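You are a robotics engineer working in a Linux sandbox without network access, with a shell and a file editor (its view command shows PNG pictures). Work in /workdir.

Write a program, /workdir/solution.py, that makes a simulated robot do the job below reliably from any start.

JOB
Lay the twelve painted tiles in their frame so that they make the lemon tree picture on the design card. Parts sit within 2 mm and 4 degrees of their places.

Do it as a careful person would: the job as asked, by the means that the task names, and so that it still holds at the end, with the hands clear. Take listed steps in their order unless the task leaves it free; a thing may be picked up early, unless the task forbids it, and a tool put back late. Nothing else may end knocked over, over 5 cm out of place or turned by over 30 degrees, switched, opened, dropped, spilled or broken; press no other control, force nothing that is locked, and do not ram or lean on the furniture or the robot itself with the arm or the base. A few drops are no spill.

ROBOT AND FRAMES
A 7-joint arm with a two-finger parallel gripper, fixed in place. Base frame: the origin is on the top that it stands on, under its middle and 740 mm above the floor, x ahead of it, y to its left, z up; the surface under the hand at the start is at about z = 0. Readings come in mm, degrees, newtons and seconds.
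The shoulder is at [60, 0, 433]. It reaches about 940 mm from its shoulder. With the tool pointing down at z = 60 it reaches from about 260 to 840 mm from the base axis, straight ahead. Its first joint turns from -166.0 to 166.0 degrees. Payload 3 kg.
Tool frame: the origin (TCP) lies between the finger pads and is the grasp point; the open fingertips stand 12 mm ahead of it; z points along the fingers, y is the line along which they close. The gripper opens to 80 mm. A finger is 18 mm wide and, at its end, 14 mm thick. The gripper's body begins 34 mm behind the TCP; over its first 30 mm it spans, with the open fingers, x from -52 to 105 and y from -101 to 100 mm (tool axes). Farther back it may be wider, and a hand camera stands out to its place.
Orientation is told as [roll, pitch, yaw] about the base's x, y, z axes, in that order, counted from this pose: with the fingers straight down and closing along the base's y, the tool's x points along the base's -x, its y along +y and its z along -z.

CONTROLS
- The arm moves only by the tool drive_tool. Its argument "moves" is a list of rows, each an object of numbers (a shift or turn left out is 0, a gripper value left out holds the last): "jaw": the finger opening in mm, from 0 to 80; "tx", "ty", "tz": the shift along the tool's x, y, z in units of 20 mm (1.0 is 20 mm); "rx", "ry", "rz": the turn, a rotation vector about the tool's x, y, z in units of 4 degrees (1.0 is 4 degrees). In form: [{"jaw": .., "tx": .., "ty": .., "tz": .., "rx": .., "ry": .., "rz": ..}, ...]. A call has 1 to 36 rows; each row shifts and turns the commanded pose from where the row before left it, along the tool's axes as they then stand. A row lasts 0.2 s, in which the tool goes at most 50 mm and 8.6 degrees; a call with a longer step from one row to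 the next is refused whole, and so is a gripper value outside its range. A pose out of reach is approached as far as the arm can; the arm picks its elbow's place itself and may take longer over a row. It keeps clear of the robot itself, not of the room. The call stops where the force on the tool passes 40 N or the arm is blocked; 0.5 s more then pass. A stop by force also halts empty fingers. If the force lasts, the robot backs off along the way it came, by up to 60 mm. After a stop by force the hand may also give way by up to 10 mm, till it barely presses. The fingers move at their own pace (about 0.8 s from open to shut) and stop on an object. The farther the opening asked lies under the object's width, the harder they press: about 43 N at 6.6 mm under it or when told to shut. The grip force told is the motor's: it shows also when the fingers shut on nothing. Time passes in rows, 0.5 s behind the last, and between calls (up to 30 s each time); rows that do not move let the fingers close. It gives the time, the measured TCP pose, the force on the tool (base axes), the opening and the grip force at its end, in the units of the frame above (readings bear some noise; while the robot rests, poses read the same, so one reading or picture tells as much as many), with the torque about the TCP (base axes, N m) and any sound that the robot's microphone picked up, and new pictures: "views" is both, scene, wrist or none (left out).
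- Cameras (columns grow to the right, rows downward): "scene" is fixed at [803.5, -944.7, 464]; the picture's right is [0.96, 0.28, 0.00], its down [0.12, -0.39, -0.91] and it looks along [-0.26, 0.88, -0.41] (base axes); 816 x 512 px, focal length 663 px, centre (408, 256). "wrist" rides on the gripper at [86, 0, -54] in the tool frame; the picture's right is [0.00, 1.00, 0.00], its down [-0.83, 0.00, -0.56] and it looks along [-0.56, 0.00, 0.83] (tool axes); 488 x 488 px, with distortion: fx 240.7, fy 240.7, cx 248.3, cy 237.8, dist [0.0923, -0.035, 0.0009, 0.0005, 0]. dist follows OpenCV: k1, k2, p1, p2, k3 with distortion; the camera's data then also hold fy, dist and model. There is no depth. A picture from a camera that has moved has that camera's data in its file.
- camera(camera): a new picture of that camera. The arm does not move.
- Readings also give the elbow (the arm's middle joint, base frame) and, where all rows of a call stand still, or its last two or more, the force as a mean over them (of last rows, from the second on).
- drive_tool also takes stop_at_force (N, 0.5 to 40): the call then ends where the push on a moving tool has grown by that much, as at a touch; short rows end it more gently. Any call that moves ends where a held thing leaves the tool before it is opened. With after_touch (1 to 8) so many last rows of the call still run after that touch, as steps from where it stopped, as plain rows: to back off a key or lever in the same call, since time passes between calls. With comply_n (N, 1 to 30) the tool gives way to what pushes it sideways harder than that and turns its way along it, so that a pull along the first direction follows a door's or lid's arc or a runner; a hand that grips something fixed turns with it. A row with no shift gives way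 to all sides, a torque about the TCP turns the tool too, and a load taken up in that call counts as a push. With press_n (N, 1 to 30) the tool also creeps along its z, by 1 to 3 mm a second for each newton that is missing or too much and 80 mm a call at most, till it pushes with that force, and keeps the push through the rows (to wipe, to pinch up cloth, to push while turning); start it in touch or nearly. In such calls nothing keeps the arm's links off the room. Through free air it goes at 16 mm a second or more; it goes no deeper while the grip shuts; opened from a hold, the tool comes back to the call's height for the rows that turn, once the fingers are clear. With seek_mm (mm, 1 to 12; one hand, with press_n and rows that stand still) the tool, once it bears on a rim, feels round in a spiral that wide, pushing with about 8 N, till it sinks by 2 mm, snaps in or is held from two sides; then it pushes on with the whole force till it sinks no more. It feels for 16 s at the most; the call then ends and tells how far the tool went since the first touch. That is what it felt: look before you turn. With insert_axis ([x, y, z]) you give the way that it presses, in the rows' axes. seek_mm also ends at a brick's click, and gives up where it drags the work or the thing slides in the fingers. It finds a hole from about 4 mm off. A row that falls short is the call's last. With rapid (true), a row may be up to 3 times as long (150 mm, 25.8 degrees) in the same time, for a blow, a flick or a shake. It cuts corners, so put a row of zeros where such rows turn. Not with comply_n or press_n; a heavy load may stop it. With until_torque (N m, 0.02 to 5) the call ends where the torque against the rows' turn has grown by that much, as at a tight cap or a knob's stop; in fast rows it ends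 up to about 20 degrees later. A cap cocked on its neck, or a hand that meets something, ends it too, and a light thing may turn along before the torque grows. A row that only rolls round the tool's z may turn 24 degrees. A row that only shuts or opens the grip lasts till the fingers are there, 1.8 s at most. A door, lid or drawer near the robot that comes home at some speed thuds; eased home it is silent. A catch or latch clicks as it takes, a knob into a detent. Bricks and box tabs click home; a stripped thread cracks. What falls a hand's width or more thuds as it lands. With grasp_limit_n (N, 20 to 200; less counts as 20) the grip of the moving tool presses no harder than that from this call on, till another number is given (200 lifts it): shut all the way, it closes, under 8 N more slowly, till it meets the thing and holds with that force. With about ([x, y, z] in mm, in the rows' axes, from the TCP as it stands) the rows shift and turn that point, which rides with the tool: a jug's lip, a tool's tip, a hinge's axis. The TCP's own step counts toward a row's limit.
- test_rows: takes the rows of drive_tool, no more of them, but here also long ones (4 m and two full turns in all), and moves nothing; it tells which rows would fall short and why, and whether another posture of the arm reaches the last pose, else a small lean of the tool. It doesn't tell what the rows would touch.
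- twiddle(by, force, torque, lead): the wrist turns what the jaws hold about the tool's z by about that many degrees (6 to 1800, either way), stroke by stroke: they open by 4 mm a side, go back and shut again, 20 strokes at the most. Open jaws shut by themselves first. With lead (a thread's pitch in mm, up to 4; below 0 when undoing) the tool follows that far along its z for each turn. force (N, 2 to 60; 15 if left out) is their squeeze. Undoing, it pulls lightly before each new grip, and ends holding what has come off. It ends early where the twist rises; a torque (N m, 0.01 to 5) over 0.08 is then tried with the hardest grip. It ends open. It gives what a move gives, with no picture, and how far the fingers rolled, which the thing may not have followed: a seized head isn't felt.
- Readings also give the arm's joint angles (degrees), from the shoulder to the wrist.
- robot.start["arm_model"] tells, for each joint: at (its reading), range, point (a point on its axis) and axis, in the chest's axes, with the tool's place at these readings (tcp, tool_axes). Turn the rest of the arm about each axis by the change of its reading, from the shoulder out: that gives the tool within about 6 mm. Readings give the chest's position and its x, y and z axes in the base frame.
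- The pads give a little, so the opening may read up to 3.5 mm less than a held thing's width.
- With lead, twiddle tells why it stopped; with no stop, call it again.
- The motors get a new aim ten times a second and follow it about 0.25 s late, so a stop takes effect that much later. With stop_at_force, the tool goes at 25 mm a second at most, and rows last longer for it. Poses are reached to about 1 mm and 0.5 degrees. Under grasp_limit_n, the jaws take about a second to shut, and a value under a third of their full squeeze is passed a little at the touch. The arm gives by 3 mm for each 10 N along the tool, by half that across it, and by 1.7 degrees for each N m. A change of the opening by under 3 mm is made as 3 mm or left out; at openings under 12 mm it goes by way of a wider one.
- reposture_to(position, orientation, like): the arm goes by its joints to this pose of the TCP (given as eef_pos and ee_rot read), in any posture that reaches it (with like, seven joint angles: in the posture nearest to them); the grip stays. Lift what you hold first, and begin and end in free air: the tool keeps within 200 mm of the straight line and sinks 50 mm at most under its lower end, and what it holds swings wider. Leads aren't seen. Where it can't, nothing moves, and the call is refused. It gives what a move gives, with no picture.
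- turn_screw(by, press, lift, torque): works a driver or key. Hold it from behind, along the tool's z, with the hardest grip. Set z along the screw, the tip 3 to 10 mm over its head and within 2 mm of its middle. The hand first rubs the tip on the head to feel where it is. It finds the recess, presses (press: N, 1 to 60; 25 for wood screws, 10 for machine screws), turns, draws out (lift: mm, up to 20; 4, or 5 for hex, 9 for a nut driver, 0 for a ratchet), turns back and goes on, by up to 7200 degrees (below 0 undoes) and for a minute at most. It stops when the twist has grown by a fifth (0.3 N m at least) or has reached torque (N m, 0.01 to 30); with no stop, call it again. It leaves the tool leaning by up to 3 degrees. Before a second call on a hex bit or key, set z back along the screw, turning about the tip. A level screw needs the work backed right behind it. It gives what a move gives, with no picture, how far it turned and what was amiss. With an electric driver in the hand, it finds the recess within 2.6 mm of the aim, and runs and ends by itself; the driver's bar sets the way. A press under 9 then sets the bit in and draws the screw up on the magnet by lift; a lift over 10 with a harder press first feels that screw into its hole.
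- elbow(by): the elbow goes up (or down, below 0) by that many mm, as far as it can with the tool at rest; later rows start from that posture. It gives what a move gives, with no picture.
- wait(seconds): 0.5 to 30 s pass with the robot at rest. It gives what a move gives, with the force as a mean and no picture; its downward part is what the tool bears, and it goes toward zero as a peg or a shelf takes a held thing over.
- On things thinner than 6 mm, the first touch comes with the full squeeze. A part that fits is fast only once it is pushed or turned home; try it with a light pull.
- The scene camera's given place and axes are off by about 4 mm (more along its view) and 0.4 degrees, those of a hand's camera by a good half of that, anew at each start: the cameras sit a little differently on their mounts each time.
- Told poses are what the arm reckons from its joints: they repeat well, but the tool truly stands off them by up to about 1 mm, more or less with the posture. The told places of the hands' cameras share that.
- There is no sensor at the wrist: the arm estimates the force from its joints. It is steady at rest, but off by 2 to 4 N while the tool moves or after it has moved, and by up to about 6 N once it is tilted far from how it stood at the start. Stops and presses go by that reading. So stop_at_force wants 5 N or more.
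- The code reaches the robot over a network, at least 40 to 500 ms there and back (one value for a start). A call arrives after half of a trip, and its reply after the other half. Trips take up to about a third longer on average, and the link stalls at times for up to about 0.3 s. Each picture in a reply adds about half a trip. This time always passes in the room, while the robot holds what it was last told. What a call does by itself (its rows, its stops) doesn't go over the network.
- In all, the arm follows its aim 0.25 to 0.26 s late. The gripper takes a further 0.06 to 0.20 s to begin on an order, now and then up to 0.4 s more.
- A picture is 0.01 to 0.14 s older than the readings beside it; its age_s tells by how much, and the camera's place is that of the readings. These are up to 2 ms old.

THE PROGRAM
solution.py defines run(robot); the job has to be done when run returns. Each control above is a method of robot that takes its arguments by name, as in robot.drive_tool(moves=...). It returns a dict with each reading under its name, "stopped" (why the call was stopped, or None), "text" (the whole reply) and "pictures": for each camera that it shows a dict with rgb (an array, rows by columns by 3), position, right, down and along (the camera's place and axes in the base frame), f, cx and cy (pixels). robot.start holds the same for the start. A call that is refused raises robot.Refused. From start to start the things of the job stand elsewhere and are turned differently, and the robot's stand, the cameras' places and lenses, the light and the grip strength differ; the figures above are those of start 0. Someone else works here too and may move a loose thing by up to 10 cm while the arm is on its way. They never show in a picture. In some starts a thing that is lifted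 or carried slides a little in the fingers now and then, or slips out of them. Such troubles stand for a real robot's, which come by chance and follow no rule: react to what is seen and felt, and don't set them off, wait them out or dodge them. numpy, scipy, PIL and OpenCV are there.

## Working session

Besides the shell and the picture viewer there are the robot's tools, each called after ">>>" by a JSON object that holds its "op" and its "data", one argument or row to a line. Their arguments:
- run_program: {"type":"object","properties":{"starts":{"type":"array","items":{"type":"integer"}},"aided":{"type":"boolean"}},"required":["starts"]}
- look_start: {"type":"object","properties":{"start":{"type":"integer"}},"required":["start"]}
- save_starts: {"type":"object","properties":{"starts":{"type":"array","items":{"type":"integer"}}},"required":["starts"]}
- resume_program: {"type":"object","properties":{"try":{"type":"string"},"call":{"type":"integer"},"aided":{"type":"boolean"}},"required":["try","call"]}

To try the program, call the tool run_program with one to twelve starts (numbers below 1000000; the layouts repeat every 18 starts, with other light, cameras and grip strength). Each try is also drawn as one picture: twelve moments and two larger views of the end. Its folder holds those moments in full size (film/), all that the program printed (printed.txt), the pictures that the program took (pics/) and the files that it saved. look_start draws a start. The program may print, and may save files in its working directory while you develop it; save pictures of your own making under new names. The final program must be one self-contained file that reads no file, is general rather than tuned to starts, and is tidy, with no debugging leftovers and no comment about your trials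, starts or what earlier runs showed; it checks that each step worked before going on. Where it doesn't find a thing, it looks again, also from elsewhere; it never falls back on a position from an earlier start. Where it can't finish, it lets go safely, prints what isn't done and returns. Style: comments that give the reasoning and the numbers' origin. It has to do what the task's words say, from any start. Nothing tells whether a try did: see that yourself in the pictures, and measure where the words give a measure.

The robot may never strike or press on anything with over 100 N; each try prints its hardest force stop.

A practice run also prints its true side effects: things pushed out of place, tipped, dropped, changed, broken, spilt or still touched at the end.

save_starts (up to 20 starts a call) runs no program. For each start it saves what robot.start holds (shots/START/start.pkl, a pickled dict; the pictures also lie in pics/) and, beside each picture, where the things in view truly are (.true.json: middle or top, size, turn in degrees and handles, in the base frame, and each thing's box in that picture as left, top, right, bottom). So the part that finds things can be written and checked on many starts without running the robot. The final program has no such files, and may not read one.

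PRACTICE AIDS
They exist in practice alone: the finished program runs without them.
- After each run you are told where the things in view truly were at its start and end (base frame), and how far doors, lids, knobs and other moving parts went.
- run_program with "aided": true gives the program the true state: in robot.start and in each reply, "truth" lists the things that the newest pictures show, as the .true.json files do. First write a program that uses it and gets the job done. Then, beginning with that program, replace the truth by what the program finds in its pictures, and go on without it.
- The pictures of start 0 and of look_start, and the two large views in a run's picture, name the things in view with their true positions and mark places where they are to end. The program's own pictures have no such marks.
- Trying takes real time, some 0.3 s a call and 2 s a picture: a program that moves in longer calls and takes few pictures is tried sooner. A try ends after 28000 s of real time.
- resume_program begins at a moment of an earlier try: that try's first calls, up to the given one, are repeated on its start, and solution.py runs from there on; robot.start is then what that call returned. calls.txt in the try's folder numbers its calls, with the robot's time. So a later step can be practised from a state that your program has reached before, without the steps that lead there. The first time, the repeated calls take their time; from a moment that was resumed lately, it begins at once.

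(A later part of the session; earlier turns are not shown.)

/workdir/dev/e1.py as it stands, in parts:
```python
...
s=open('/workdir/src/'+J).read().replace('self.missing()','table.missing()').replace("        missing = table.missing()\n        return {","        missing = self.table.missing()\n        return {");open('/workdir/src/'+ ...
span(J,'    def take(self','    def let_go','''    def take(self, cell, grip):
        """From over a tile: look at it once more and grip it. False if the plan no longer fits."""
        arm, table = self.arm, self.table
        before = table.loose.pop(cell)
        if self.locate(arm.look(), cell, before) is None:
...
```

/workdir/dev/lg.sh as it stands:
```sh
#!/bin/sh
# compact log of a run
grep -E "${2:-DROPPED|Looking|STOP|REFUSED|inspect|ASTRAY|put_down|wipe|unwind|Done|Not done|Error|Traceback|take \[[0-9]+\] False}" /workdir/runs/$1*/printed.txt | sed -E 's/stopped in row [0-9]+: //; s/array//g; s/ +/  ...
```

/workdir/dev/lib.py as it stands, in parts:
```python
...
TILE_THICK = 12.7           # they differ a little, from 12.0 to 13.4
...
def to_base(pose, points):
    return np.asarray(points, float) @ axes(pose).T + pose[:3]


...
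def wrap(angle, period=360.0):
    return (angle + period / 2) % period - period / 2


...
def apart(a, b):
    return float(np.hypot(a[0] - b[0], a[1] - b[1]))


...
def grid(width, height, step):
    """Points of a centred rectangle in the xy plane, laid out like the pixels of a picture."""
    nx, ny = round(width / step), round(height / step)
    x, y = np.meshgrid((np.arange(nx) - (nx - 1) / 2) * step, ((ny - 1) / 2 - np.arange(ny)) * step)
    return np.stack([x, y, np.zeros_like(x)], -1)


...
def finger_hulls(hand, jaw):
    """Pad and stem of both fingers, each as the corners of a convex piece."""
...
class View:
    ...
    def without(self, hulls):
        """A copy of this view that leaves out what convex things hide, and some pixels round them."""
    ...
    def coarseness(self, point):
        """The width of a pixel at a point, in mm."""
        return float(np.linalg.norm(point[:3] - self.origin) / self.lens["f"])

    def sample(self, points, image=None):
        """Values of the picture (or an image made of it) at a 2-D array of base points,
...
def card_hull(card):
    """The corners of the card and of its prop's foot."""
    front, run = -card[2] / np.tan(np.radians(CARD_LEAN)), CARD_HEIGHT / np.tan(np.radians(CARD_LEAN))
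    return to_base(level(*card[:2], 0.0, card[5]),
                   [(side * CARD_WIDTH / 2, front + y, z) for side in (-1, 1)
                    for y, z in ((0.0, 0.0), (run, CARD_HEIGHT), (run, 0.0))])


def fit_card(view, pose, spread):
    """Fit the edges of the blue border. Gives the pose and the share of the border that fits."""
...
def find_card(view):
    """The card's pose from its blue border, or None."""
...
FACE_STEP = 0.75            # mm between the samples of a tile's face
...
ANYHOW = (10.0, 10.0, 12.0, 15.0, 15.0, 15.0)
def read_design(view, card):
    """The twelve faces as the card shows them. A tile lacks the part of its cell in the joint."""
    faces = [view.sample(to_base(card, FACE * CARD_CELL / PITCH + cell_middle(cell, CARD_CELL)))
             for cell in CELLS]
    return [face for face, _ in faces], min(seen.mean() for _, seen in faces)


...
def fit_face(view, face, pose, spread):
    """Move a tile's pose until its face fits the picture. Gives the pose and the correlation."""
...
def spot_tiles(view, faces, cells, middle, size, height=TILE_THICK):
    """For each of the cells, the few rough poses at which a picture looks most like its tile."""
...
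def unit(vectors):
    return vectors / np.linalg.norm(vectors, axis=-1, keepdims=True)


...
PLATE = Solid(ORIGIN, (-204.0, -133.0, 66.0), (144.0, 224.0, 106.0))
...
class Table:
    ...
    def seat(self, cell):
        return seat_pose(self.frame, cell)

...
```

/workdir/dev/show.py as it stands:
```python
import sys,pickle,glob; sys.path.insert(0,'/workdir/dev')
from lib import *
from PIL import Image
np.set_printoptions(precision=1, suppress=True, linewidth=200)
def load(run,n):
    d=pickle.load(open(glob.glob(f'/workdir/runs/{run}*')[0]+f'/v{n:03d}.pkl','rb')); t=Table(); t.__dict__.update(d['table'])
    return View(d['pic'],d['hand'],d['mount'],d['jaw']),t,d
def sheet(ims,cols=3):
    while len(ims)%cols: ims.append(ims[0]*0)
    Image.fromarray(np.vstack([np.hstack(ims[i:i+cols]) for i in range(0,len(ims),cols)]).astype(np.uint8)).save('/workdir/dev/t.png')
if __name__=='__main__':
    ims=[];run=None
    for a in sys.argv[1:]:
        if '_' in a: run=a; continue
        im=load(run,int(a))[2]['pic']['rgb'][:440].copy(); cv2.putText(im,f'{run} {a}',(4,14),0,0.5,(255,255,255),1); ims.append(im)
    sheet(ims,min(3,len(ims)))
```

>>> {"op": "run_program", "data": {
  "starts": [7,8]
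}}

```text
start 7: the program ran to its end; ended at 1214 s after 689 calls; force stops 1, the hardest at 40 N; side effects: none; picture: runs/016_start7/film.png
truly, at the start (base frame, mm): tile frame middle [303.0, -298.0, 10.0], turned -121.0 degrees; painted tile middle [542.0, -133.0, 6.0], turned -52.0 degrees; painted tile middle [116.0, -164.0, 6.0], turned -69.0 degrees; painted tile middle [749.0, -319.0, 6.0], turned -97.0 degrees; painted tile middle [224.0, 208.0, 6.0], turned -16.0 degrees; painted tile middle [754.0, -165.0, 6.0], turned 40.0 degrees; painted tile middle [376.0, -535.0, 6.0], turned -20.0 degrees; painted tile middle [340.0, -2.0, 6.0], turned -143.0 degrees; painted tile middle [407.0, 185.0, 6.0], turned -14.0 degrees; painted tile middle [680.0, -438.0, 7.0], turned -126.0 degrees; painted tile middle [273.0, 122.0, 7.0], turned 64.0 degrees; painted tile middle [628.0, -256.0, 7.0], turned 10.0 degrees; painted tile middle [436.0, -30.0, 7.0], turned 147.0 degrees
truly, at the end (base frame, mm): tile frame middle [303.0, -298.0, 10.0], turned -121.0 degrees; painted tile middle [398.0, -254.0, 18.0], turned -122.0 degrees; painted tile middle [368.0, -303.0, 18.0], turned -121.0 degrees; painted tile middle [338.0, -353.0, 18.0], turned -121.0 degrees; painted tile middle [307.0, -403.0, 18.0], turned -121.0 degrees; painted tile middle [348.0, -223.0, 18.0], turned -121.0 degrees; painted tile middle [318.0, -273.0, 18.0], turned -121.0 degrees; painted tile middle [289.0, -323.0, 18.0], turned -121.0 degrees; painted tile middle [258.0, -372.0, 18.0], turned -121.0 degrees; painted tile middle [299.0, -193.0, 19.0], turned -121.0 degrees; painted tile middle [269.0, -243.0, 19.0], turned -121.0 degrees; painted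 tile middle [239.0, -293.0, 19.0], turned -121.0 degrees; painted tile middle [208.0, -342.0, 19.0], turned -121.0 degrees
3.4,  24.8,   0.1,   0.1,  49.7]), [-5.3, -1.8, 8.6])
    [1115s] look 106 at [275.1 219.7  64.2   0.    0.   73.6] q [ 41  31   9 163  18 -14 -43]
  [1115s] locate [3] [271.5 221.1  12.8  -0.5   0.2 343.5] 
  [1119s] feel [] False ('take', 'off', array([ 0.1, -0.1, -1.3,  0. ,  0. ,  0.1]), 'held', None)
  [1123s] take [3] True (52.9, array([ 0. ,  0. ,  8.3,  0. ,  0. , 90. ]))
    [1130s] look 107 at [ 349.4 -428.2   65.2    0.1   -0.1  -31.5] q [-53  39  -2 128   6  13 -29]
  [1130s] find_frame [] True [ 304.4 -297.8   17.7   -0.1   -0.1 -121.5]
  [1135s] feel [] True ('put_in', 'off', array([-0.2, -0. ,  6.9,  0.1, -0.1,  0.1]), 'held', array([  0.7,   0.3,  -7. ,   0. ,   0. , 270.1]))
    [1140s] look 108 at [ 307.4 -402.    81.6    0.1   -0.1  -31.5] q [-56  33  -2 138   6   9 -31]
  [1140s] locate [3] [ 308.3 -402.5   24.8   -0.2   -0.2 -121.8] ('SEAT', array([ 0.3, -0. ,  0.3, -0.2, -0.1, -0.3]))
  [1158s] feel [] True ('slide', 'off', array([ 1.3, -0.1,  5.8, -0.2,  0.2, -0.1]), 'held', None)
  [1161s] wipe [] True (array([69.3, 40. ,  0. ]), array([ 188.7, -120. ,   29. ,   -9.5,   34.2,  -68.6]), [-3.6, -1.4, 10.2])
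  [1174s] feel [] True ('slide', 'off', array([ 1. ,  0.9,  5.7, -0.1,  0. , -0.4]), 'held', None)
  [1182s] wipe [] True (array([176.8, 176.8,   0. ]), array([370.8,  78.3,  28.7,   7.9,  34.4,   8.1]), [-3.8, -4.7, 10.0])
    [1188s] look 109 at [364.8  55.9  64.3   0.2  -0.4  21. ] q [ 13  31  -5 163 -12 -14  -1]
  [1188s] locate [1] [359.8  53.8  12.8  -1.    0.2 291.1] 
  [1192s] feel [] False ('take', 'off', array([-0.1,  0.4, -0.3, -0.1, -0.1, -0.1]), 'held', None)
  [1196s] take [1] True (52.9, array([ 0. ,  0. ,  8.3,  0. ,  0. , 90. ]))
    [1201s] look 110 at [ 412.4 -329.    66.    -0.3    0.2  -31.3] q [-47  36   2 135 -11   9  -3]
  [1201s] find_frame [] True [ 304.6 -297.6   18.    -0.    -0.  -121.5]
  [1206s] feel [] True ('put_in', 'off', array([ 0.4,  0.5,  6.2, -0.2, -0.2, -0.2]), 'held', array([  0.7,   0.4,  -8.1,   0. ,   0. , 269.6]))
    [1210s] look 111 at [ 368.4 -303.3   81.4    0.1   -0.1  -30.9] q [-49  30   2 145 -12   5  -5]
  [1210s] locate [1] [ 369.2 -303.2   24.6   -1.5   -0.  -121.1] ('SEAT', array([-0.1, -0. , -0.1, -1.5, -0. ,  0.5]))
    [1214s] look 112 at [ 265.1 -258.9  298.1    0.2    0.2  -44.5] q [-57 -26   6 167   5  39 -10]
  [1214s] find_frame [] True [ 302.7 -298.3   18.     0.    -0.  -121.4]
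  [1214s] search_tiles [] None []
Done: all twelve tiles lie in the frame as on the card.

start 8: the program ran to its end; ended at 1184 s after 544 calls; force stops 0; side effects: none; picture: runs/016_start8/film.png
truly, at the start (base frame, mm): tile frame middle [360.0, 297.0, 10.0], turned -12.0 degrees; painted tile middle [420.0, 70.0, 6.0], turned -98.0 degrees; painted tile middle [188.0, 106.0, 6.0], turned 87.0 degrees; painted tile middle [561.0, 136.0, 6.0], turned 93.0 degrees; painted tile middle [147.0, 262.0, 6.0], turned -175.0 degrees; painted tile middle [704.0, 393.0, 6.0], turned -134.0 degrees; painted tile middle [682.0, 291.0, 6.0], turned 107.0 degrees; painted tile middle [-28.0, 380.0, 6.0], turned -27.0 degrees; painted tile middle [-65.0, 271.0, 6.0], turned 82.0 degrees; painted tile middle [674.0, 204.0, 7.0], turned -115.0 degrees; painted tile middle [147.0, 377.0, 7.0], turned -68.0 degrees; painted tile middle [586.0, 368.0, 7.0], turned -86.0 degrees; painted tile middle [51.0, 264.0, 7.0], turned 19.0 degrees
truly, at the end (base frame, mm): tile frame middle [360.0, 297.0, 10.0], turned -12.0 degrees; painted tile middle [288.0, 372.0, 18.0], turned -12.0 degrees; painted tile middle [344.0, 360.0, 18.0], turned -13.0 degrees; painted tile middle [401.0, 348.0, 18.0], turned -12.0 degrees; painted tile middle [457.0, 335.0, 18.0], turned -12.0 degrees; painted tile middle [275.0, 316.0, 18.0], turned -12.0 degrees; painted tile middle [332.0, 303.0, 18.0], turned -12.0 degrees; painted tile middle [388.0, 291.0, 18.0], turned -12.0 degrees; painted tile middle [445.0, 278.0, 18.0], turned -12.0 degrees; painted tile middle [294.0, 429.0, 20.0], turned 167.0 degrees; painted tile middle [319.0, 247.0, 19.0], turned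 -12.0 degrees; painted tile middle [376.0, 234.0, 19.0], turned -12.0 degrees; painted tile middle [433.0, 221.0, 19.0], turned -12.0 degrees; design card middle [331.0, 557.0, 133.0], turned 3.0 degrees
99 at [413.8 282.  298.4   0.   -0.1 164.9] q [ -18   -7   58  145   10   39 -134]
  [1080s] find_frame [] True [359.8 296.7  18.   -0.1  -0.  -12.4]
  [1080s] search_tiles [] None [8]
    [1094s] look 100 at [600.3 607.4 296.   -9.9   1.9 149.6] q [ 29  59  36  57 -34  62 -89]
  [1094s] find_frame [] False [359.8 296.7  18.   -0.1  -0.  -12.4]
  [1094s] search_tiles [] None [8]
    [1103s] look 101 at [698.9 -89.1 299.9   0.1   0.3 164.8] q [ -43   31   40  104  -24   54 -158]
  [1103s] find_frame [] False [359.8 296.7  18.   -0.1  -0.  -12.4]
  [1103s] search_tiles [] None [8]
    [1111s] look 102 at [323.8 389.5 374.8  -8.7  -4.4 120.4] q [-10 -30  65 143  39  47 -92]
  [1111s] find_frame [] True [359.7 297.   18.1  -0.    0.1 -12.4]
  [1111s] search_tiles [] None [8]
    REFUSED [-110.6  360.4  298.3    0.     0.   165. ]
    REFUSED [-116.2  346.8  298.3    0.     0.   150. ]
    [1122s] look 103 at [-109.1  374.3  298.     0.     0.   180.2] q [118 -11  -4 153  -1  38 -65]
  [1122s] find_frame [] False [359.7 297.   18.1  -0.    0.1 -12.4]
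  [1122s] search_tiles [] None [8]
    [1130s] look 104 at [420.1 443.3 298.4   0.1   0.1  75.3] q [ 83  16 -33 121  12  46 -33]
  [1130s] find_frame [] True [360.1 297.   18.   -0.   -0.  -12.3]
  [1130s] search_tiles [] None [8]
    [1138s] look 105 at [125.3 270.4 385.6   0.    0.3 210. ] q [ 100  -53  -24  167  -21   65 -116]
  [1138s] find_frame [] False [360.1 297.   18.   -0.   -0.  -12.3]
  [1138s] search_tiles [] None [8]
    [1147s] look 106 at [639.1 269.1 297.2  -0.3  -0.1 195.2] q [ 154  -41 -120  104  -41   60 -146]
  [1147s] find_frame [] True [359.4 297.4  17.6   0.   -0.1 -12.5]
  [1147s] search_tiles [] None [8]
    [1155s] look 107 at [342.3 -67.3 386.6   0.   -0.1 165. ] q [  37  -66  -47  162  -43   78 -141]
  [1155s] find_frame [] True [360.  296.5  18.    0.    0.  -12.4]
  [1155s] search_tiles [] None [8]
    [1163s] look 108 at [285.1 416.7 296.5  -0.2   0.3 119.8] q [ 76   0 -14 142  -1  39 -58]
  [1163s] find_frame [] True [360.2 296.7  18.1  -0.    0.  -12.3]
  [1163s] search_tiles [] None [8]
    [1171s] look 109 at [254.  723.4 298.    0.1  -0.1 239.7] q [  74   44    1   72   -1   64 -164]
  [1171s] find_frame [] False [360.2 296.7  18.1  -0.    0.  -12.3]
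  [1171s] search_tiles [] None [8]
  [1178s] unwind [] None [  77.  -13.   -2.  142.   -0.   51. -165.]
  [1184s] unwind [] None [ 72. -13.   3. 142.   1.  51. -46.]
Not done: tiles [9] (counted row by row) are not in their places.
```

```bash
cd /workdir && dev/lg.sh 016_start7; echo ======; dev/lg.sh 016_start8
```

```text
 [83s] unwind [] None [-35. -14. -16. 142. -5. 51. 57.]
 [89s] unwind [] None [-50. -13. -2. 142. -0. 51. -44.]
 STOP the held thing left the tool; the commanded pose is now t [ 542.4 -132.3 64.1 0. -0.1 38.1] [-0.6, -0.1, -1.5]
Looking again: tile 1 did not come up.
 DROPPED 0 [ 87.6 80.7 -0. 0. 0. -141.3]
Looking again: test drop.
 [138s] locate [0] [ 325.4 -408.4 29.3 -12.2 -3. 6.7] ASTRAY
 [141s] locate [0] [ 325.2 -405.9 31.2 -7.6 -3.9 7. ] ASTRAY
 [141s] inspect [0] None (0, {0: ([168.4, 16.2, 6.2, -7.5, -3.9, 128.4])})
 [147s] locate [0] [ 327.5 -406.2 28.1 -6.1 -6.6 7.7] ASTRAY
 [147s] take [0] False (64.1, ([ 0.5, -1. , 1.3, 7.6, 3.8, 0.5]))
 [150s] locate [0] [ 321.5 -406.7 37.1 -7.4 0.7 5.9] ASTRAY
 [150s] take [0] False (64.1, ([11.2, -1.1, 3.9, 6.2, 6.5, 0.7]))
 [153s] locate [0] [ 321.7 -406.9 36.5 -6.9 -0.7 6.1] ASTRAY
Looking again: the fingers met something beside tile 1.
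 [169s] locate [0] [ 329.8 -404.5 24.4 -7.1 -9.4 6.8] ASTRAY
 [169s] take [0] False (64.1, ([ 0.1, -1. , 1.6, 6.9, 0.7, 0.1]))
 [172s] locate [0] [ 329.5 -402.2 25.4 -7.5 -4.2 5.8] ASTRAY
 [172s] take [0] False (64.1, ([19.9, -1.4, 5.3, 7.2, 9.3, 1.2]))
 [178s] locate [0] [ 325.2 -405.5 31.2 -8. -3.3 6.4] ASTRAY
 [178s] take [0] False (64.1, ([ 0.8, -19.5, 4.8, -4.3, 7.4, 269.4]))
 [187s] locate [0] [ 324.1 -405. 31.6 -6.7 -4.3 6.7] ASTRAY
 [203s] feel [] True ('put_down', 'off', ([ 0.1, -0.2, 2.4, 0. , 0.2, -0.3]), 'held', ([ 0.9, 0.4, -3.4, -8. , -3.3, -89.5]))
 [206s] put_down [] True [ 394.5 -445.5 12.7 0. 0. 6.4]
 [237s] locate [0] [ 391.8 -445.3 16.2 -1.3 2.8 4.5] ASTRAY
Looking again: the grip on tile 1 failed.
 DROPPED 6 [ 54.4 -32.2 0. 0. 0. 176.8]
Looking again: test drop.
 [306s] locate [6] [ 247. -330.7 28. -0.8 -3.4 56.1] ASTRAY
 [309s] locate [6] [ 248.2 -328.7 30.7 -0.2 -0.4 55.7] ASTRAY
 [309s] inspect [6] None (2, {6: ([ 26.1, -31.6, 5.8, -0.3, -0.4, 177.1])})
 [317s] locate [6] [ 248.1 -327.9 31.3 0.2 -0.1 55.7] ASTRAY
 [333s] feel [] True ('put_down', 'off', ([ 1.3, 0.3, 4.2, 0.1, 0.1, -0. ]), 'held', ([-0. , 0. , -5. , -0.2, -0.4, 0. ]))
 [336s] put_down [] True [ 348.2 -501.9 12.7 0. 0. 100.7]
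 DROPPED 11 [ 83.9 -65.3 6.7 -0. 0. -2. ]
Looking again: test drop.
 [395s] locate [11] [ 204.3 -339.3 30.2 -9.4 -0.8 236.5] ASTRAY
 [398s] locate [11] [ 204.2 -338.9 29.9 -8.9 -0.8 236.4] ASTRAY
 [398s] inspect [11] None (3, {11: ([-0.4, -5.5, 5.1, -9. , -0.9, -2.2])})
 STOP the force on the tool passed its limit at 40 N (the readi [ 217.8 -349.4 40.5 -0.2 0.1 -65.9] [0.4, 0.8, -0.3]
 [411s] wipe [] False (([ 7.5, -4.9, 0. ]), ([ 217.8, -349.4, 40.5, -0.2, 0.1, -65.9]), [0.4, 0.8, -0.3])
Looking again: tile 12 would not slide.
 [420s] locate [11] [ 205.5 -341.6 27.3 -6.3 0.6 238.9] ASTRAY
 [424s] locate [11] [ 205.6 -340.6 28.6 -7.5 0.4 238.5] ASTRAY
 [424s] inspect [11] None (3, {11: ([ 0.5, -3.4, 3.8, -7.5, 0.4, 0.1])})
 [434s] wipe [] True (([ 5.8, -3.1, 0. ]), ([ 222.5, -349.6, 37.6, -0.1, 0.3, -65.9]), [-0.5, 1.1, -1.2])
 [442s] inspect [11] None (4, {})
 DROPPED 8 [-137.4 -94.5 -0. 0. 0. 185.6]
Looking again: test drop.
 [479s] locate [8] [ 307.6 -117.6 21. 0.6 26.4 59.1] ASTRAY
 [482s] locate [8] [ 307.8 -117.7 22.3 -0.3 26.5 58.7] ASTRAY
 [482s] inspect [8] None (4, {8: ([ -69.4, -31.6, -2.5, -0.3, 26.4, -179.9])})
 [488s] unwind [] None [-46. -13. 20. 142. 6. 51. 1.]
 [492s] unwind [] None [-27. -13. 2. 142. 1. 51. -46.]
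 [498s] locate [8] [ 307.4 -116.6 23.1 0.2 26.8 58.8] ASTRAY
 [512s] feel [] True ('put_down', 'off', ([0.3, 0. , 3.8, 0.3, 0. , 0.2]), 'held', ([ 2.8, 0. , -4.9, -0.3, 26.5, -0. ]))
 [515s] put_down [] True [ 357.8 -117.7 12.7 0. 0. 58.7]
 DROPPED 8 [57.2 86.3 0. 0. 0. 60.4]
Looking again: test drop.
 [542s] locate [8] [ 346.4 -391.5 32.8 0.7 -4.4 299.7] ASTRAY
 [545s] locate [8] [ 346.9 -392.2 33.4 1.7 -1.7 300. ] ASTRAY
 [545s] inspect [8] None (4, {8: ([145.3, 143.8, 8.2, 1.7, -1.4, 61.5])})
 [549s] locate [8] [ 347. -392.4 33.3 1.1 -2.2 299.9] ASTRAY
 [564s] feel [] True ('put_down', 'off', ([ 0.1, -0.2, 5.2, -0.3, 0.1, 0.2]), 'held', ([ -0.2, -0.2, -4.8, 1.7, -1.7, 360. ]))
 [567s] put_down [] True [ 426.9 -392.2 12.7 0. 0. 300. ]
 [603s] unwind [] None [-40. -13. 1. 142. 0. 51. 82.]
 [609s] unwind [] None [-37. -13. -2. 142. -1. 51. -44.]
 STOP the held thing left the tool; the commanded pose is now t [ 749.1 -318.1 58.6 -0.4 0. -7.1] [-0.6, 1.2, -2.3]
Looking again: tile 3 did not come up.
 [642s] unwind [] None [ -54. -13. -0. 142. 0. 51. -160.]
 [648s] unwind [] None [-56. -13. 1. 142. 0. 51. -46.]
 DROPPED 4 [125. 116.7 0. 0. 0. 134.4]
Looking again: test drop.
 [815s] wipe [] True (([80., 0., 0.]), ([356.1, 134.6, 27.6, 1.1, 15.1, 28.6]), [-5.6, 1.6, 10.3])
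 DROPPED 9 [-95.8 75.4 -0. 0. 0. 179.9]
Looking again: test drop.
 [844s] locate [9] [ 417.2 -256.4 37.5 -0.2 1. 62. ] ASTRAY
 [847s] locate [9] [ 417.2 -256.3 37.5 0.1 0.4 62.2] ASTRAY
 [847s] inspect [9] None (9, {9: ([ -65.4, 134.2, 13.5, 0.1, 0.3, -176.4])})
 [854s] locate [9] [ 416.8 -257.2 37.5 -0.7 -0.6 61.9] ASTRAY
 [869s] feel [] True ('put_down', 'off', ([ 0.2, -0.3, 5. , -0.3, 0.3, 0.2]), 'held', ([ -0. , -0. , -5. , 0.1, 0.4, -90. ]))
 [872s] put_down [] True [ 497.2 -256.3 12.7 0. 0. 62.2]
 DROPPED 9 [-109.4 39.7 0. 0. 0. 158.7]
Looking again: test drop.
 [896s] locate [9] [ 400. -227.7 37.9 0.4 0. 36.6] ASTRAY
 [899s] locate [9] [ 400.1 -227.2 37.7 0.1 0.1 36.4] ASTRAY
 [899s] inspect [9] None (9, {9: ([-82.2, 103.8, 13.3, 0. , 0.1, 158. ])})
 [906s] locate [9] [ 400.5 -226.8 37.9 -0.7 0.9 36.1] ASTRAY
 [921s] feel [] True ('put_down', 'off', ([-0.5, 0.8, 5.2, -0.3, 0. , -0.1]), 'held', ([ 0. , -0. , -4.6, 0.1, 0.1, -0. ]))
 [924s] put_down [] True [ 469.4 -187.2 12.7 0. 0. 36.4]
 DROPPED 9 [-26.6 62.2 0. 0. 0. 18.2]
Looking again: test drop.
 [951s] locate [9] [ 366.8 -314. 33.2 -3.4 -8.2 250.3] ASTRAY
 [954s] locate [9] [ 366.8 -314.1 33.8 -1.8 -10.9 250. ] ASTRAY
 [954s] inspect [9] None (9, {9: ([ 9.5, 120.4, 9. , -1.8, -10.8, 11.3])})
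 [958s] locate [9] [ 366.9 -313.6 33.8 -2.4 -11.8 249.8] ASTRAY
 [974s] feel [] True ('put_down', 'off', ([-0.2, 0. , 4.4, 0.1, 0. , 0.2]), 'held', ([-11. , 0.2, -6.4, -1.8, -10.9, 360. ]))
 [977s] put_down [] True [ 481.8 -314.1 12.7 0. 0. 250. ]
 DROPPED 9 [-24.4 -63.3 6.7 -0. 0. 0.9]
Looking again: test drop.
 [1006s] locate [9] [ 267.7 -245.2 30.5 0. -14.9 238.8] ASTRAY
 [1009s] locate [9] [ 266.9 -245. 31.7 -0.1 -15.1 238.7] ASTRAY
 [1009s] inspect [9] None (9, {9: ([ 4. , -0.7, 7. , -0.1, -15.1, 0.1])})
Looking again: the fingers did not come down on tile 10.
 [1032s] locate [9] [ 268.1 -244.8 30.3 0.3 -14.9 238.3] ASTRAY
 [1035s] locate [9] [ 268.1 -244. 31.6 0.7 -15.9 237.8] ASTRAY
 [1035s] inspect [9] None (9, {9: ([ 2.6, -0.4, 6.9, 0.7, -15.9, -0.8])})
Looking again: the fingers did not come down on tile 10.
 [1058s] locate [9] [ 268.2 -244.9 30.3 0.2 -14.7 238.5] ASTRAY
 [1060s] locate [9] [ 267.8 -244.7 31.7 0.5 -14.9 238.2] ASTRAY
 [1060s] inspect [9] None (9, {9: ([ 2.6, -0.1, 7. , 0.5, -14.9, -0.6])})
 [1066s] unwind [] None [ -46. -13. -3. 142. -1. 51. -107.]
 [1070s] unwind [] None [-51. -12. 1. 141. 1. 51. -46.]
 [1080s] wipe [] False (([3.8, 6.3, 0. ]), ([ 278.5, -227.8, 37.7, 0.4, -0.1, -47.4]), [-0.2, 1.1, -0.4])
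Looking again: tile 10 would not slide.
 [1094s] inspect [9] None (10, {})
 [1110s] wipe [] True (([48.3, 12.9, 0. ]), ([286.7, 223.4, 24.8, 0.1, 0.1, 49.7]), [-5.3, -1.8, 8.6])
 [1161s] wipe [] True (([69.3, 40. , 0. ]), ([ 188.7, -120. , 29. , -9.5, 34.2, -68.6]), [-3.6, -1.4, 10.2])
 [1182s] wipe [] True (([176.8, 176.8, 0. ]), ([370.8, 78.3, 28.7, 7.9, 34.4, 8.1]), [-3.8, -4.7, 10.0])
Done: all twelve tiles lie in the frame as on the card.
======
 STOP the held thing left the tool; the commanded pose is now t [147.4 376.6 64.2 0. -0.1 22.1] [-0.4, 1.2, 1.8]
Looking again: tile 10 did not come up.
 [85s] unwind [] None [ 59. -13. -17. 142. -5. 51. 45.]
 [91s] unwind [] None [ 42. -13. -0. 142. -0. 51. -45.]
 STOP the held thing left the tool; the commanded pose is now [474.5 345.2 65.6 -0.1 0.1 62.2] [-0.8, 1.4, 0.7]
Looking again: a move was stopped.
 [248s] locate [6] [448.1 337.3 32. -7.3 10.6 310. ] ASTRAY
 [252s] locate [6] [448.5 337.4 33.1 -7.9 10.1 310. ] ASTRAY
 [252s] inspect [6] None (4, {6: ([ 48. , 58.7, 8.5, -8. , 10.1, -37.5])})
 [258s] locate [6] [446.8 338.8 32.4 -7.8 7.2 309.9] ASTRAY
 [258s] take [6] False (63.8, ([-11.7, -1.3, 2.9, -8.1, 10. , 178.6]))
 [265s] locate [6] [448.1 337.3 33.3 -8. 10.2 310.1] ASTRAY
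 [282s] feel [] True ('put_down', 'off', ([ 0.1, 0.7, 4.5, 0. , 0.2, -0.1]), 'held', ([ 0.8, -0.8, -5.5, -7.8, 7.2, 269. ]))
 [286s] put_down [] True [561.8 338.8 12.7 0. 0. 309.9]
 DROPPED 6 [34.6 1.8 6.7 -0. 0. -2.4]
Looking again: test drop.
 [316s] locate [6] [392.9 289.7 27.8 -0.8 -6.8 345.8] ASTRAY
 [319s] locate [6] [393. 289.4 28.4 -0.1 -6.8 346. ] ASTRAY
 [319s] inspect [6] None (4, {6: ([ 4.3, -0.2, 3.6, -0.1, -7. , -1.7])})
 [331s] wipe [] True (([-7.1, 1.9, 0. ]), ([373.4, 294.2, 37.1, 0. , -0.1, 42.5]), [-1.3, 2.2, 2.1])
 [341s] inspect [6] None (5, {})
Looking again: a move was stopped.
 [370s] feel [] True ('put_down', 'off', ([ 0.9, 1.1, 4. , 0.2, -0.1, 0.1]), 'held', ([ 0. , 0. , -7.4, 0. , 0. , 180. ]))
 [373s] put_down [] True [310.6 160.5 12.7 0. 0. 252.6]
 [386s] unwind [] None [ 46. -12. -4. 141. -1. 51. -152.]
 [392s] unwind [] None [ 43. -12. -0. 141. 0. 51. -46.]
 STOP the held thing left the tool; the commanded pose is now t [311.6 161.3 59.9 -0.2 -0.3 72.8] [-0.9, 1.0, 0.3]
Looking again: tile 9 did not come up.
 STOP the held thing left the tool; the commanded pose is now t [296.5 176.3 63.7 -0.1 0.1 88.3] [-0.7, 1.4, 1.4]
Looking again: a move was stopped.
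 DROPPED 8 [-99. 90.3 -0. 0. 0. 175.3]
Looking again: test drop.
 [470s] locate [8] [294.5 432.5 26.2 34.9 -0.3 166.8] ASTRAY
 [477s] locate [8] [294.4 434.8 26.4 31.6 -1. 168.1] ASTRAY
 [477s] inspect [8] None (5, {8: ([ -6.9, 178.7, 2. , 31.6, -1. , -179.6])})
Looking again: tile 9 is not where it was.
 [578s] locate [8] [294.6 432.5 26.3 34.7 -0.1 167.1] ASTRAY
 [585s] locate [8] [294.4 433.4 26.6 33.1 -0.2 168.1] ASTRAY
 [585s] inspect [8] None (5, {8: ([ -6.9, 177.5, 2.1, 33. , -0.2, -179.4])})
 [591s] unwind [] None [ 54. -13. 8. 142. 2. 51. -16.]
 [595s] unwind [] None [ 60. -13. 2. 142. 1. 51. -46.]
Looking again: tile 9 is not where it was.
 [697s] locate [8] [294.4 432.7 25.8 34.7 0.1 167.3] ASTRAY
 [704s] locate [8] [294.9 433.5 25.7 35.3 0.7 167. ] ASTRAY
 [704s] inspect [8] None (5, {8: ([ -6.4, 177.5, 1.1, 35.3, 0.7, 179.4])})
 [713s] unwind [] None [ 60. -13. 1. 142. 0. 51. -16.]
 [716s] unwind [] None [ 63. -13. -1. 142. -0. 51. -45.]
Looking again: tile 9 is not where it was.
 [886s] wipe [] True (([40. , 69.3, 0. ]), ([190.6, 342.4, 24.7, -0.2, 0. , 251.4]), [-2.9, -1.1, 7.6])
 [940s] wipe [] True (([200., 0., 0.]), ([391.6, 119.4, 29.1, 13. , 43.7, 43.2]), [-5.0, 4.4, 11.1])
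 [994s] wipe [] True (([20.7, 77.3, 0. ]), ([ 75.3, 353.5, 25.4, -0.2, -0.1, 270.9]), [-1.9, -1.7, 8.1])
 [1042s] wipe [] True (([17.7, 17.7, 0. ]), ([-51.2, 290.8, 27.7, -1.1, -24.8, 292.3]), [-2.3, -2.7, 11.4])
 REFUSED [-110.6 360.4 298.3 0. 0. 165. ]
 REFUSED [-116.2 346.8 298.3 0. 0. 150. ]
 [1178s] unwind [] None [ 77. -13. -2. 142. -0. 51. -165.]
 [1184s] unwind [] None [ 72. -13. 3. 142. 1. 51. -46.]
Not done: tiles [9] (counted row by row) are not in their places.
```

```bash
cd /workdir && grep -E "look|locate" runs/016_start7/printed.txt | sed -n 9,48p | cut -c1-130; grep -B6 -A1 "a move was stopped" runs/016_start8/printed.txt | sed -n 9,17p | cut -c1-160;  grep -B2 "tile 9 is not where" runs/016_start8/printed.txt | cut -c1-130
```

```text
    [94s] look 9 at [ 548.6 -136.4   64.1    0.1    0.    38.1] q [-23  38   5 130 -14  12 -43]
  [94s] locate [0] [ 542.2 -132.3   12.5   -0.6   -0.1  307.9] 
    [106s] look 10 at [ 502.9 -171.5  298.3   -0.1    0.    44.8] q [-36  -1  15 141   0  39 -66]
    [112s] look 11 at [ 541.3 -132.6   64.4    0.1   -0.1  132. ] q [ -33   39   12  130  -34   14 -123]
  [112s] locate [0] [ 540.7 -131.4   11.7   -0.4   -0.   312.1] 
    [134s] look 12 at [ 327.  -358.4  298.4   -0.2   -0.1  -90.1] q [ -9  -7 -45 146  -8  39  43]
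    [138s] look 13 at [ 322.8 -426.4  146.2   -0.1    0.   -90.1] q [-24  29 -29 134  35  24   7]
  [138s] locate [0] [ 325.4 -408.4   29.3  -12.2   -3.     6.7] ASTRAY
    [141s] look 14 at [ 325.7 -408.3   79.8   -0.1    0.1  -83.3] q [-32  37 -18 132  42  16  -4]
  [141s] locate [0] [ 325.2 -405.9   31.2   -7.6   -3.9    7. ] ASTRAY
    [147s] look 15 at [ 325.6 -406.7   77.7   -0.1    0.     6.8] q [-51  34  -4 135  11  11 -72]
  [147s] locate [0] [ 327.5 -406.2   28.1   -6.1   -6.6    7.7] ASTRAY
    [150s] look 16 at [ 337.7 -405.    77.6   -0.1    0.     7.5] q [-50  35  -4 134  11  11 -71]
  [150s] locate [0] [ 321.5 -406.7   37.1   -7.4    0.7    5.9] ASTRAY
    [153s] look 17 at [ 322.1 -407.4   83.3   -0.1    0.     6.1] q [-51  34  -4 136  11  11 -72]
  [153s] locate [0] [ 321.7 -406.9   36.5   -6.9   -0.7    6.1] ASTRAY
    [164s] look 18 at [ 266.2 -408.7  298.3    0.     0.4    0.2] q [-51  -3 -12 144  -2  39 -62]
    [169s] look 19 at [ 322.5 -407.3   83.4    0.     0.1    6.1] q [-52  34  -4 136  10  11 -71]
  [169s] locate [0] [ 329.8 -404.5   24.4   -7.1   -9.4    6.8] ASTRAY
    [172s] look 20 at [ 347.6 -402.9   78.1    0.     0.1    6.6] q [-49  35  -4 133  10  12 -69]
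  [172s] locate [0] [ 329.5 -402.2   25.4   -7.5   -4.2    5.8] ASTRAY
    [178s] look 21 at [ 331.4 -420.8   77.7    0.3    0.   -84.4] q [-34  38 -17 130  40  17  -2]
  [178s] locate [0] [ 325.2 -405.5   31.2   -8.    -3.3    6.4] ASTRAY
    [187s] look 22 at [ 325.2 -406.5   80.2    0.2    0.    95.8] q [ -69   35    8  134  -24   12 -135]
  [187s] locate [0] [ 324.1 -405.    31.6   -6.7   -4.3    6.7] ASTRAY
    [210s] look 23 at [ 373.1 -535.6   64.     0.     0.1   69.3] q [ -68   49    8  106  -14   26 -120]
  [210s] locate [5] [ 376.5 -534.9   13.    -0.1    0.2  339.6] 
    [223s] look 24 at [ 362.  -300.2   63.9    0.1    0.2  -31.3] q [-37  34  -2 144  25   3 -33]
    [232s] look 25 at [ 318.3 -273.6   75.8   -0.1   -0.5  -31.3] q [-44  29   2 153  25  -3 -35]
  [232s] locate [5] [ 318.8 -273.    24.6   -0.    -0.2 -121.6] ('SEAT', array([ 0.1, -0. , -0.3, -0.1, -0. , -0.2]))
    [237s] look 26 at [ 394.4 -445.3   63.8    0.1   -0.1    6.5] q [-51  42  -2 120   4  18 -63]
  [237s] locate [0] [ 391.8 -445.3   16.2   -1.3    2.8    4.5] ASTRAY
    [249s] look 27 at [ 336.9 -444.6  297.3    0.3   -0.2   -0.1] q [-49   7  -9 132   2  42 -60]
    [253s] look 28 at [ 397.3 -471.8   64.1    0.    -0.1    5.1] q [-50  44  -4 115   7  21 -64]
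  [253s] locate [0] [ 397.4 -470.9   12.8    0.8   -0.4   95.4] 
    [267s] look 29 at [ 356.7 -227.7   63.2    0.2    0.   148.5] q [ -46   32   -2  148  -54   -1 -142]
    [276s] look 30 at [ 398.5 -254.7   80.6   -0.1   -0.1  148.6] q [ -58   32   12  143  -46    9 -150]
  [276s] locate [0] [ 397.6 -253.9   24.5    0.3    0.8 -122.2] ('SEAT', array([-0.2, -0.1, -0.1,  0.2,  0.9, -0.8]))
    [282s] look 31 at [338.9   1.2  65.    0.   -0.2  37.2] q [ -3  31   5 167   8 -18 -44]
  [282s] locate [6] [340.   -1.6  12.8  -0.1  -0.3 217.1] 
--
  [341s] locate [6] [388.8 291.   24.7   0.2   0.3 -12.5] ('SEAT', array([-0.2,  0.6,  0.1,  0.2,  0.1, -0.1]))
  [341s] inspect [6] None (5, {})
    [347s] look 34 at [672.2 204.5  63.8  -0.2  -0.2  64.3] q [ 11  52   7  99 -12  29 -38]
  [347s] locate [8] [674.  203.5  13.6   1.2  -0.3 244.4] 
  [352s] feel [] False ('take', 'off', array([-0. ,  0.1,  0.9, -0.2, -0.1, -0.1]), 'held', None)
  [356s] take [8] True (52.8, array([  0. ,   0. ,   6.3,   0. ,   0. , 180. ]))
Looking again: a move was stopped.
  [370s] feel [] True ('put_down', 'off', array([ 0.9,  1.1,  4. ,  0.2, -0.1,  0.1]), 'held', array([  0. ,   0. ,  -7.4,   0. ,   0. , 180. ]))
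    [482s] look 44 at [293.1 431.6  75.6  -0.1   0.   78.5] q [ 64  35  -2 134   4  11 -20]
  [482s] locate [8] None 
Looking again: tile 9 is not where it was.
--
    [600s] look 57 at [293.9 429.6  76.5   0.   -0.1  78.3] q [ 63  35  -1 134   3  11 -19]
  [600s] locate [8] None 
Looking again: tile 9 is not where it was.
--
    [721s] look 70 at [291.9 422.1  81.5   0.2   0.2  76.7] q [ 62  33   0 136   2  11 -17]
  [721s] locate [8] None 
Looking again: tile 9 is not where it was.
```

```bash
cd /workdir && python3 dev/show.py 016_start7 14 16 19 26 016_start8 43 44 ; grep -A12 "721s\] locate" runs/016_start8/printed.txt | cut -c1-120
```

```text
  [721s] locate [8] None 
Looking again: tile 9 is not where it was.
    [726s] look 71 at [276.5 367.7 298.    0.1   0.   75.4] q [ 60  -8   0 150   0  38 -16]
  [726s] find_frame [] True [360.3 296.3  17.5   0.1   0.2 -12.4]
  [726s] search_tiles [] None [8]
    [740s] look 72 at [600.3 606.5 297.4 -10.2   2.3 149.5] q [  48   53    1   60   -1   57 -101]
  [740s] find_frame [] False [360.3 296.3  17.5   0.1   0.2 -12.4]
  [740s] search_tiles [] None [8]
    [749s] look 73 at [669.2 -89.9 299.8   0.1   0.  164.8] q [   2   20  -11  112    5   48 -176]
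  [749s] find_frame [] True [360.4 297.5  17.8  -0.   -0.1 -13. ]
  [749s] search_tiles [] None [8]
    [756s] look 74 at [338.8 149.4 298.5   0.2  -0.2 195.2] q [  23  -29    6  169    4   40 -170]
  [756s] find_frame [] True [359.9 296.4  17.4  -0.1  -0.1 -12.6]
```

View /workdir/dev/t.png

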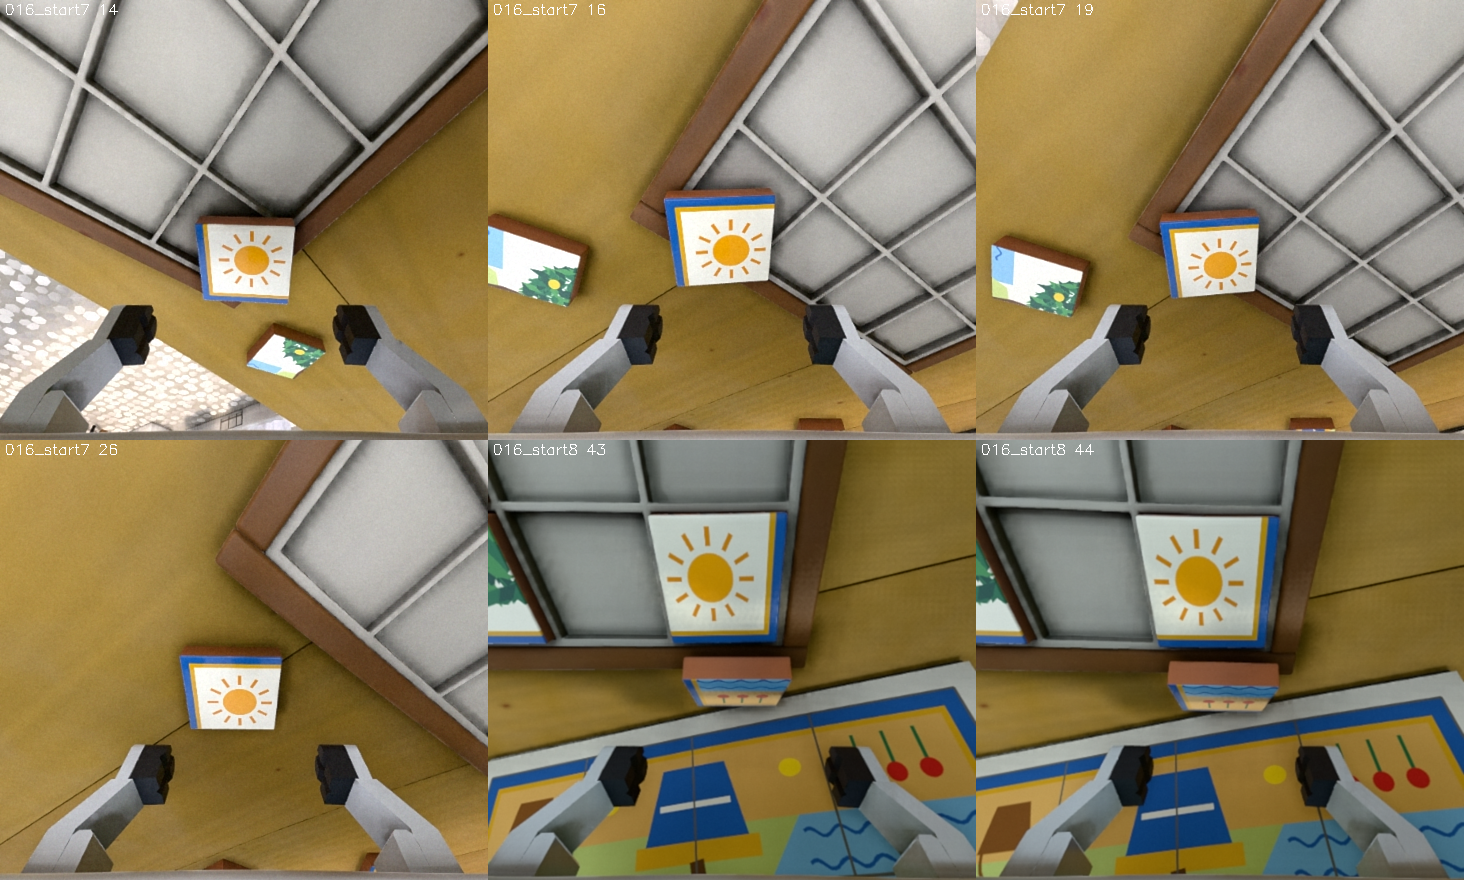

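```bash
cd /workdir && cat > dev/t_rot.py <<'E'
from show import *
import os,lib,collections
FS=float(sys.argv[1])
cases=[]
for run in ['014_start0','015_start1','015_start2','015_start5','016_start7','016_start8']:
    N=len(glob.glob(f'runs/{run}/v*.pkl')); v1,t1,_=load(run,1); v1=v1.without(finger_hulls(v1.hand,80))
    card=fit_card(v1,find_card(v1),(30,30,30,3,3,10))[0]
    lib.FACE_SIZE=FS; lib.FACE=grid(FS,FS,FACE_STEP); faces=read_design(v1,card)[0]
    cnt=collections.Counter()
    for n in range(9,N+1):
        v,t,d=load(run,n)
        if d['held']: continue
        v=v.without(finger_hulls(v.hand,v.jaw)+[PLATE.corners,card_hull(t.card)])
        for c,p in [(c,t.seat(c)) for c in t.laid]+[(c,p) for c,p in t.loose.items() if p[2]==TILE_THICK]:
            if c not in (0,3): continue
            far=v.coarseness(p)>1.0
            if v.sample(to_base(p,lib.FACE))[1].mean()<0.99 or v.coarseness(p)>2.2 or unit(v.origin-p[:3])[2]<0.6 or cnt[c,far]>=3: continue
            cnt[c,far]+=1
            q,m=fit_face(v,faces[c],p,ANYHOW)
            sp=spot_tiles(v,faces,[c],p,160.,p[2])[c]
            w=[fit_face(v,faces[c],s,ANYHOW)[1] for s in sp if abs(wrap(s[5]-p[5]))>45]
            rank=[i for i,s in enumerate(sp) if abs(wrap(s[5]-p[5]))<45 and apart(s,p)<15]
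            cases.append((c,far,m,max(w,default=0),rank[0] if rank else -1))
for c in (0,3):
    for far in (False,True):
        x=np.array([k[2:] for k in cases if k[:2]==(c,far)]); print(c,far,len(x),'right',np.percentile(x[:,0],[0,10,50]).round(2).tolist(),'wrong',np.percentile(x[:,1],[50,90,100]).round(2).tolist(),'rank',x[:,2].astype(int).tolist())
E
(python3 dev/t_rot.py 48 > /tmp/r48 & python3 dev/t_rot.py 51 > /tmp/r51; wait); cat /tmp/r48 /tmp/r51
```

```text
0 False 14 right [0.1, 0.41, 0.99] wrong [0.87, 0.89, 0.9] rank [1, 1, 0, 0, 1, 2, 0, 1, 0, -1, -1, 0, 0, 0]
0 True 9 right [0.92, 0.93, 0.95] wrong [0.88, 0.9, 0.91] rank [0, 0, 0, 0, 1, 0, 0, 0, 0]
3 False 12 right [0.29, 0.98, 0.99] wrong [0.47, 0.52, 1.0] rank [2, 0, 0, 0, 0, 0, 0, 0, 0, 0, 0, 0]
3 True 8 right [0.94, 0.94, 0.95] wrong [0.53, 0.7, 0.76] rank [0, 0, 3, 0, 0, 2, 3, -1]
0 False 14 right [0.06, 0.34, 0.99] wrong [0.8, 0.83, 0.86] rank [0, 0, 1, 0, 0, 1, 0, 0, 0, -1, -1, 2, 1, 0]
0 True 9 right [0.89, 0.91, 0.93] wrong [0.81, 0.85, 0.85] rank [0, 0, 1, 0, 1, 1, 0, 0, 0]
3 False 12 right [0.28, 0.96, 0.99] wrong [0.47, 0.53, 1.0] rank [0, 0, 0, 0, 0, 0, 0, 0, 0, 0, 0, 0]
3 True 8 right [0.88, 0.9, 0.93] wrong [0.5, 0.55, 0.59] rank [0, 0, 0, 0, 0, 3, 3, 3]
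```

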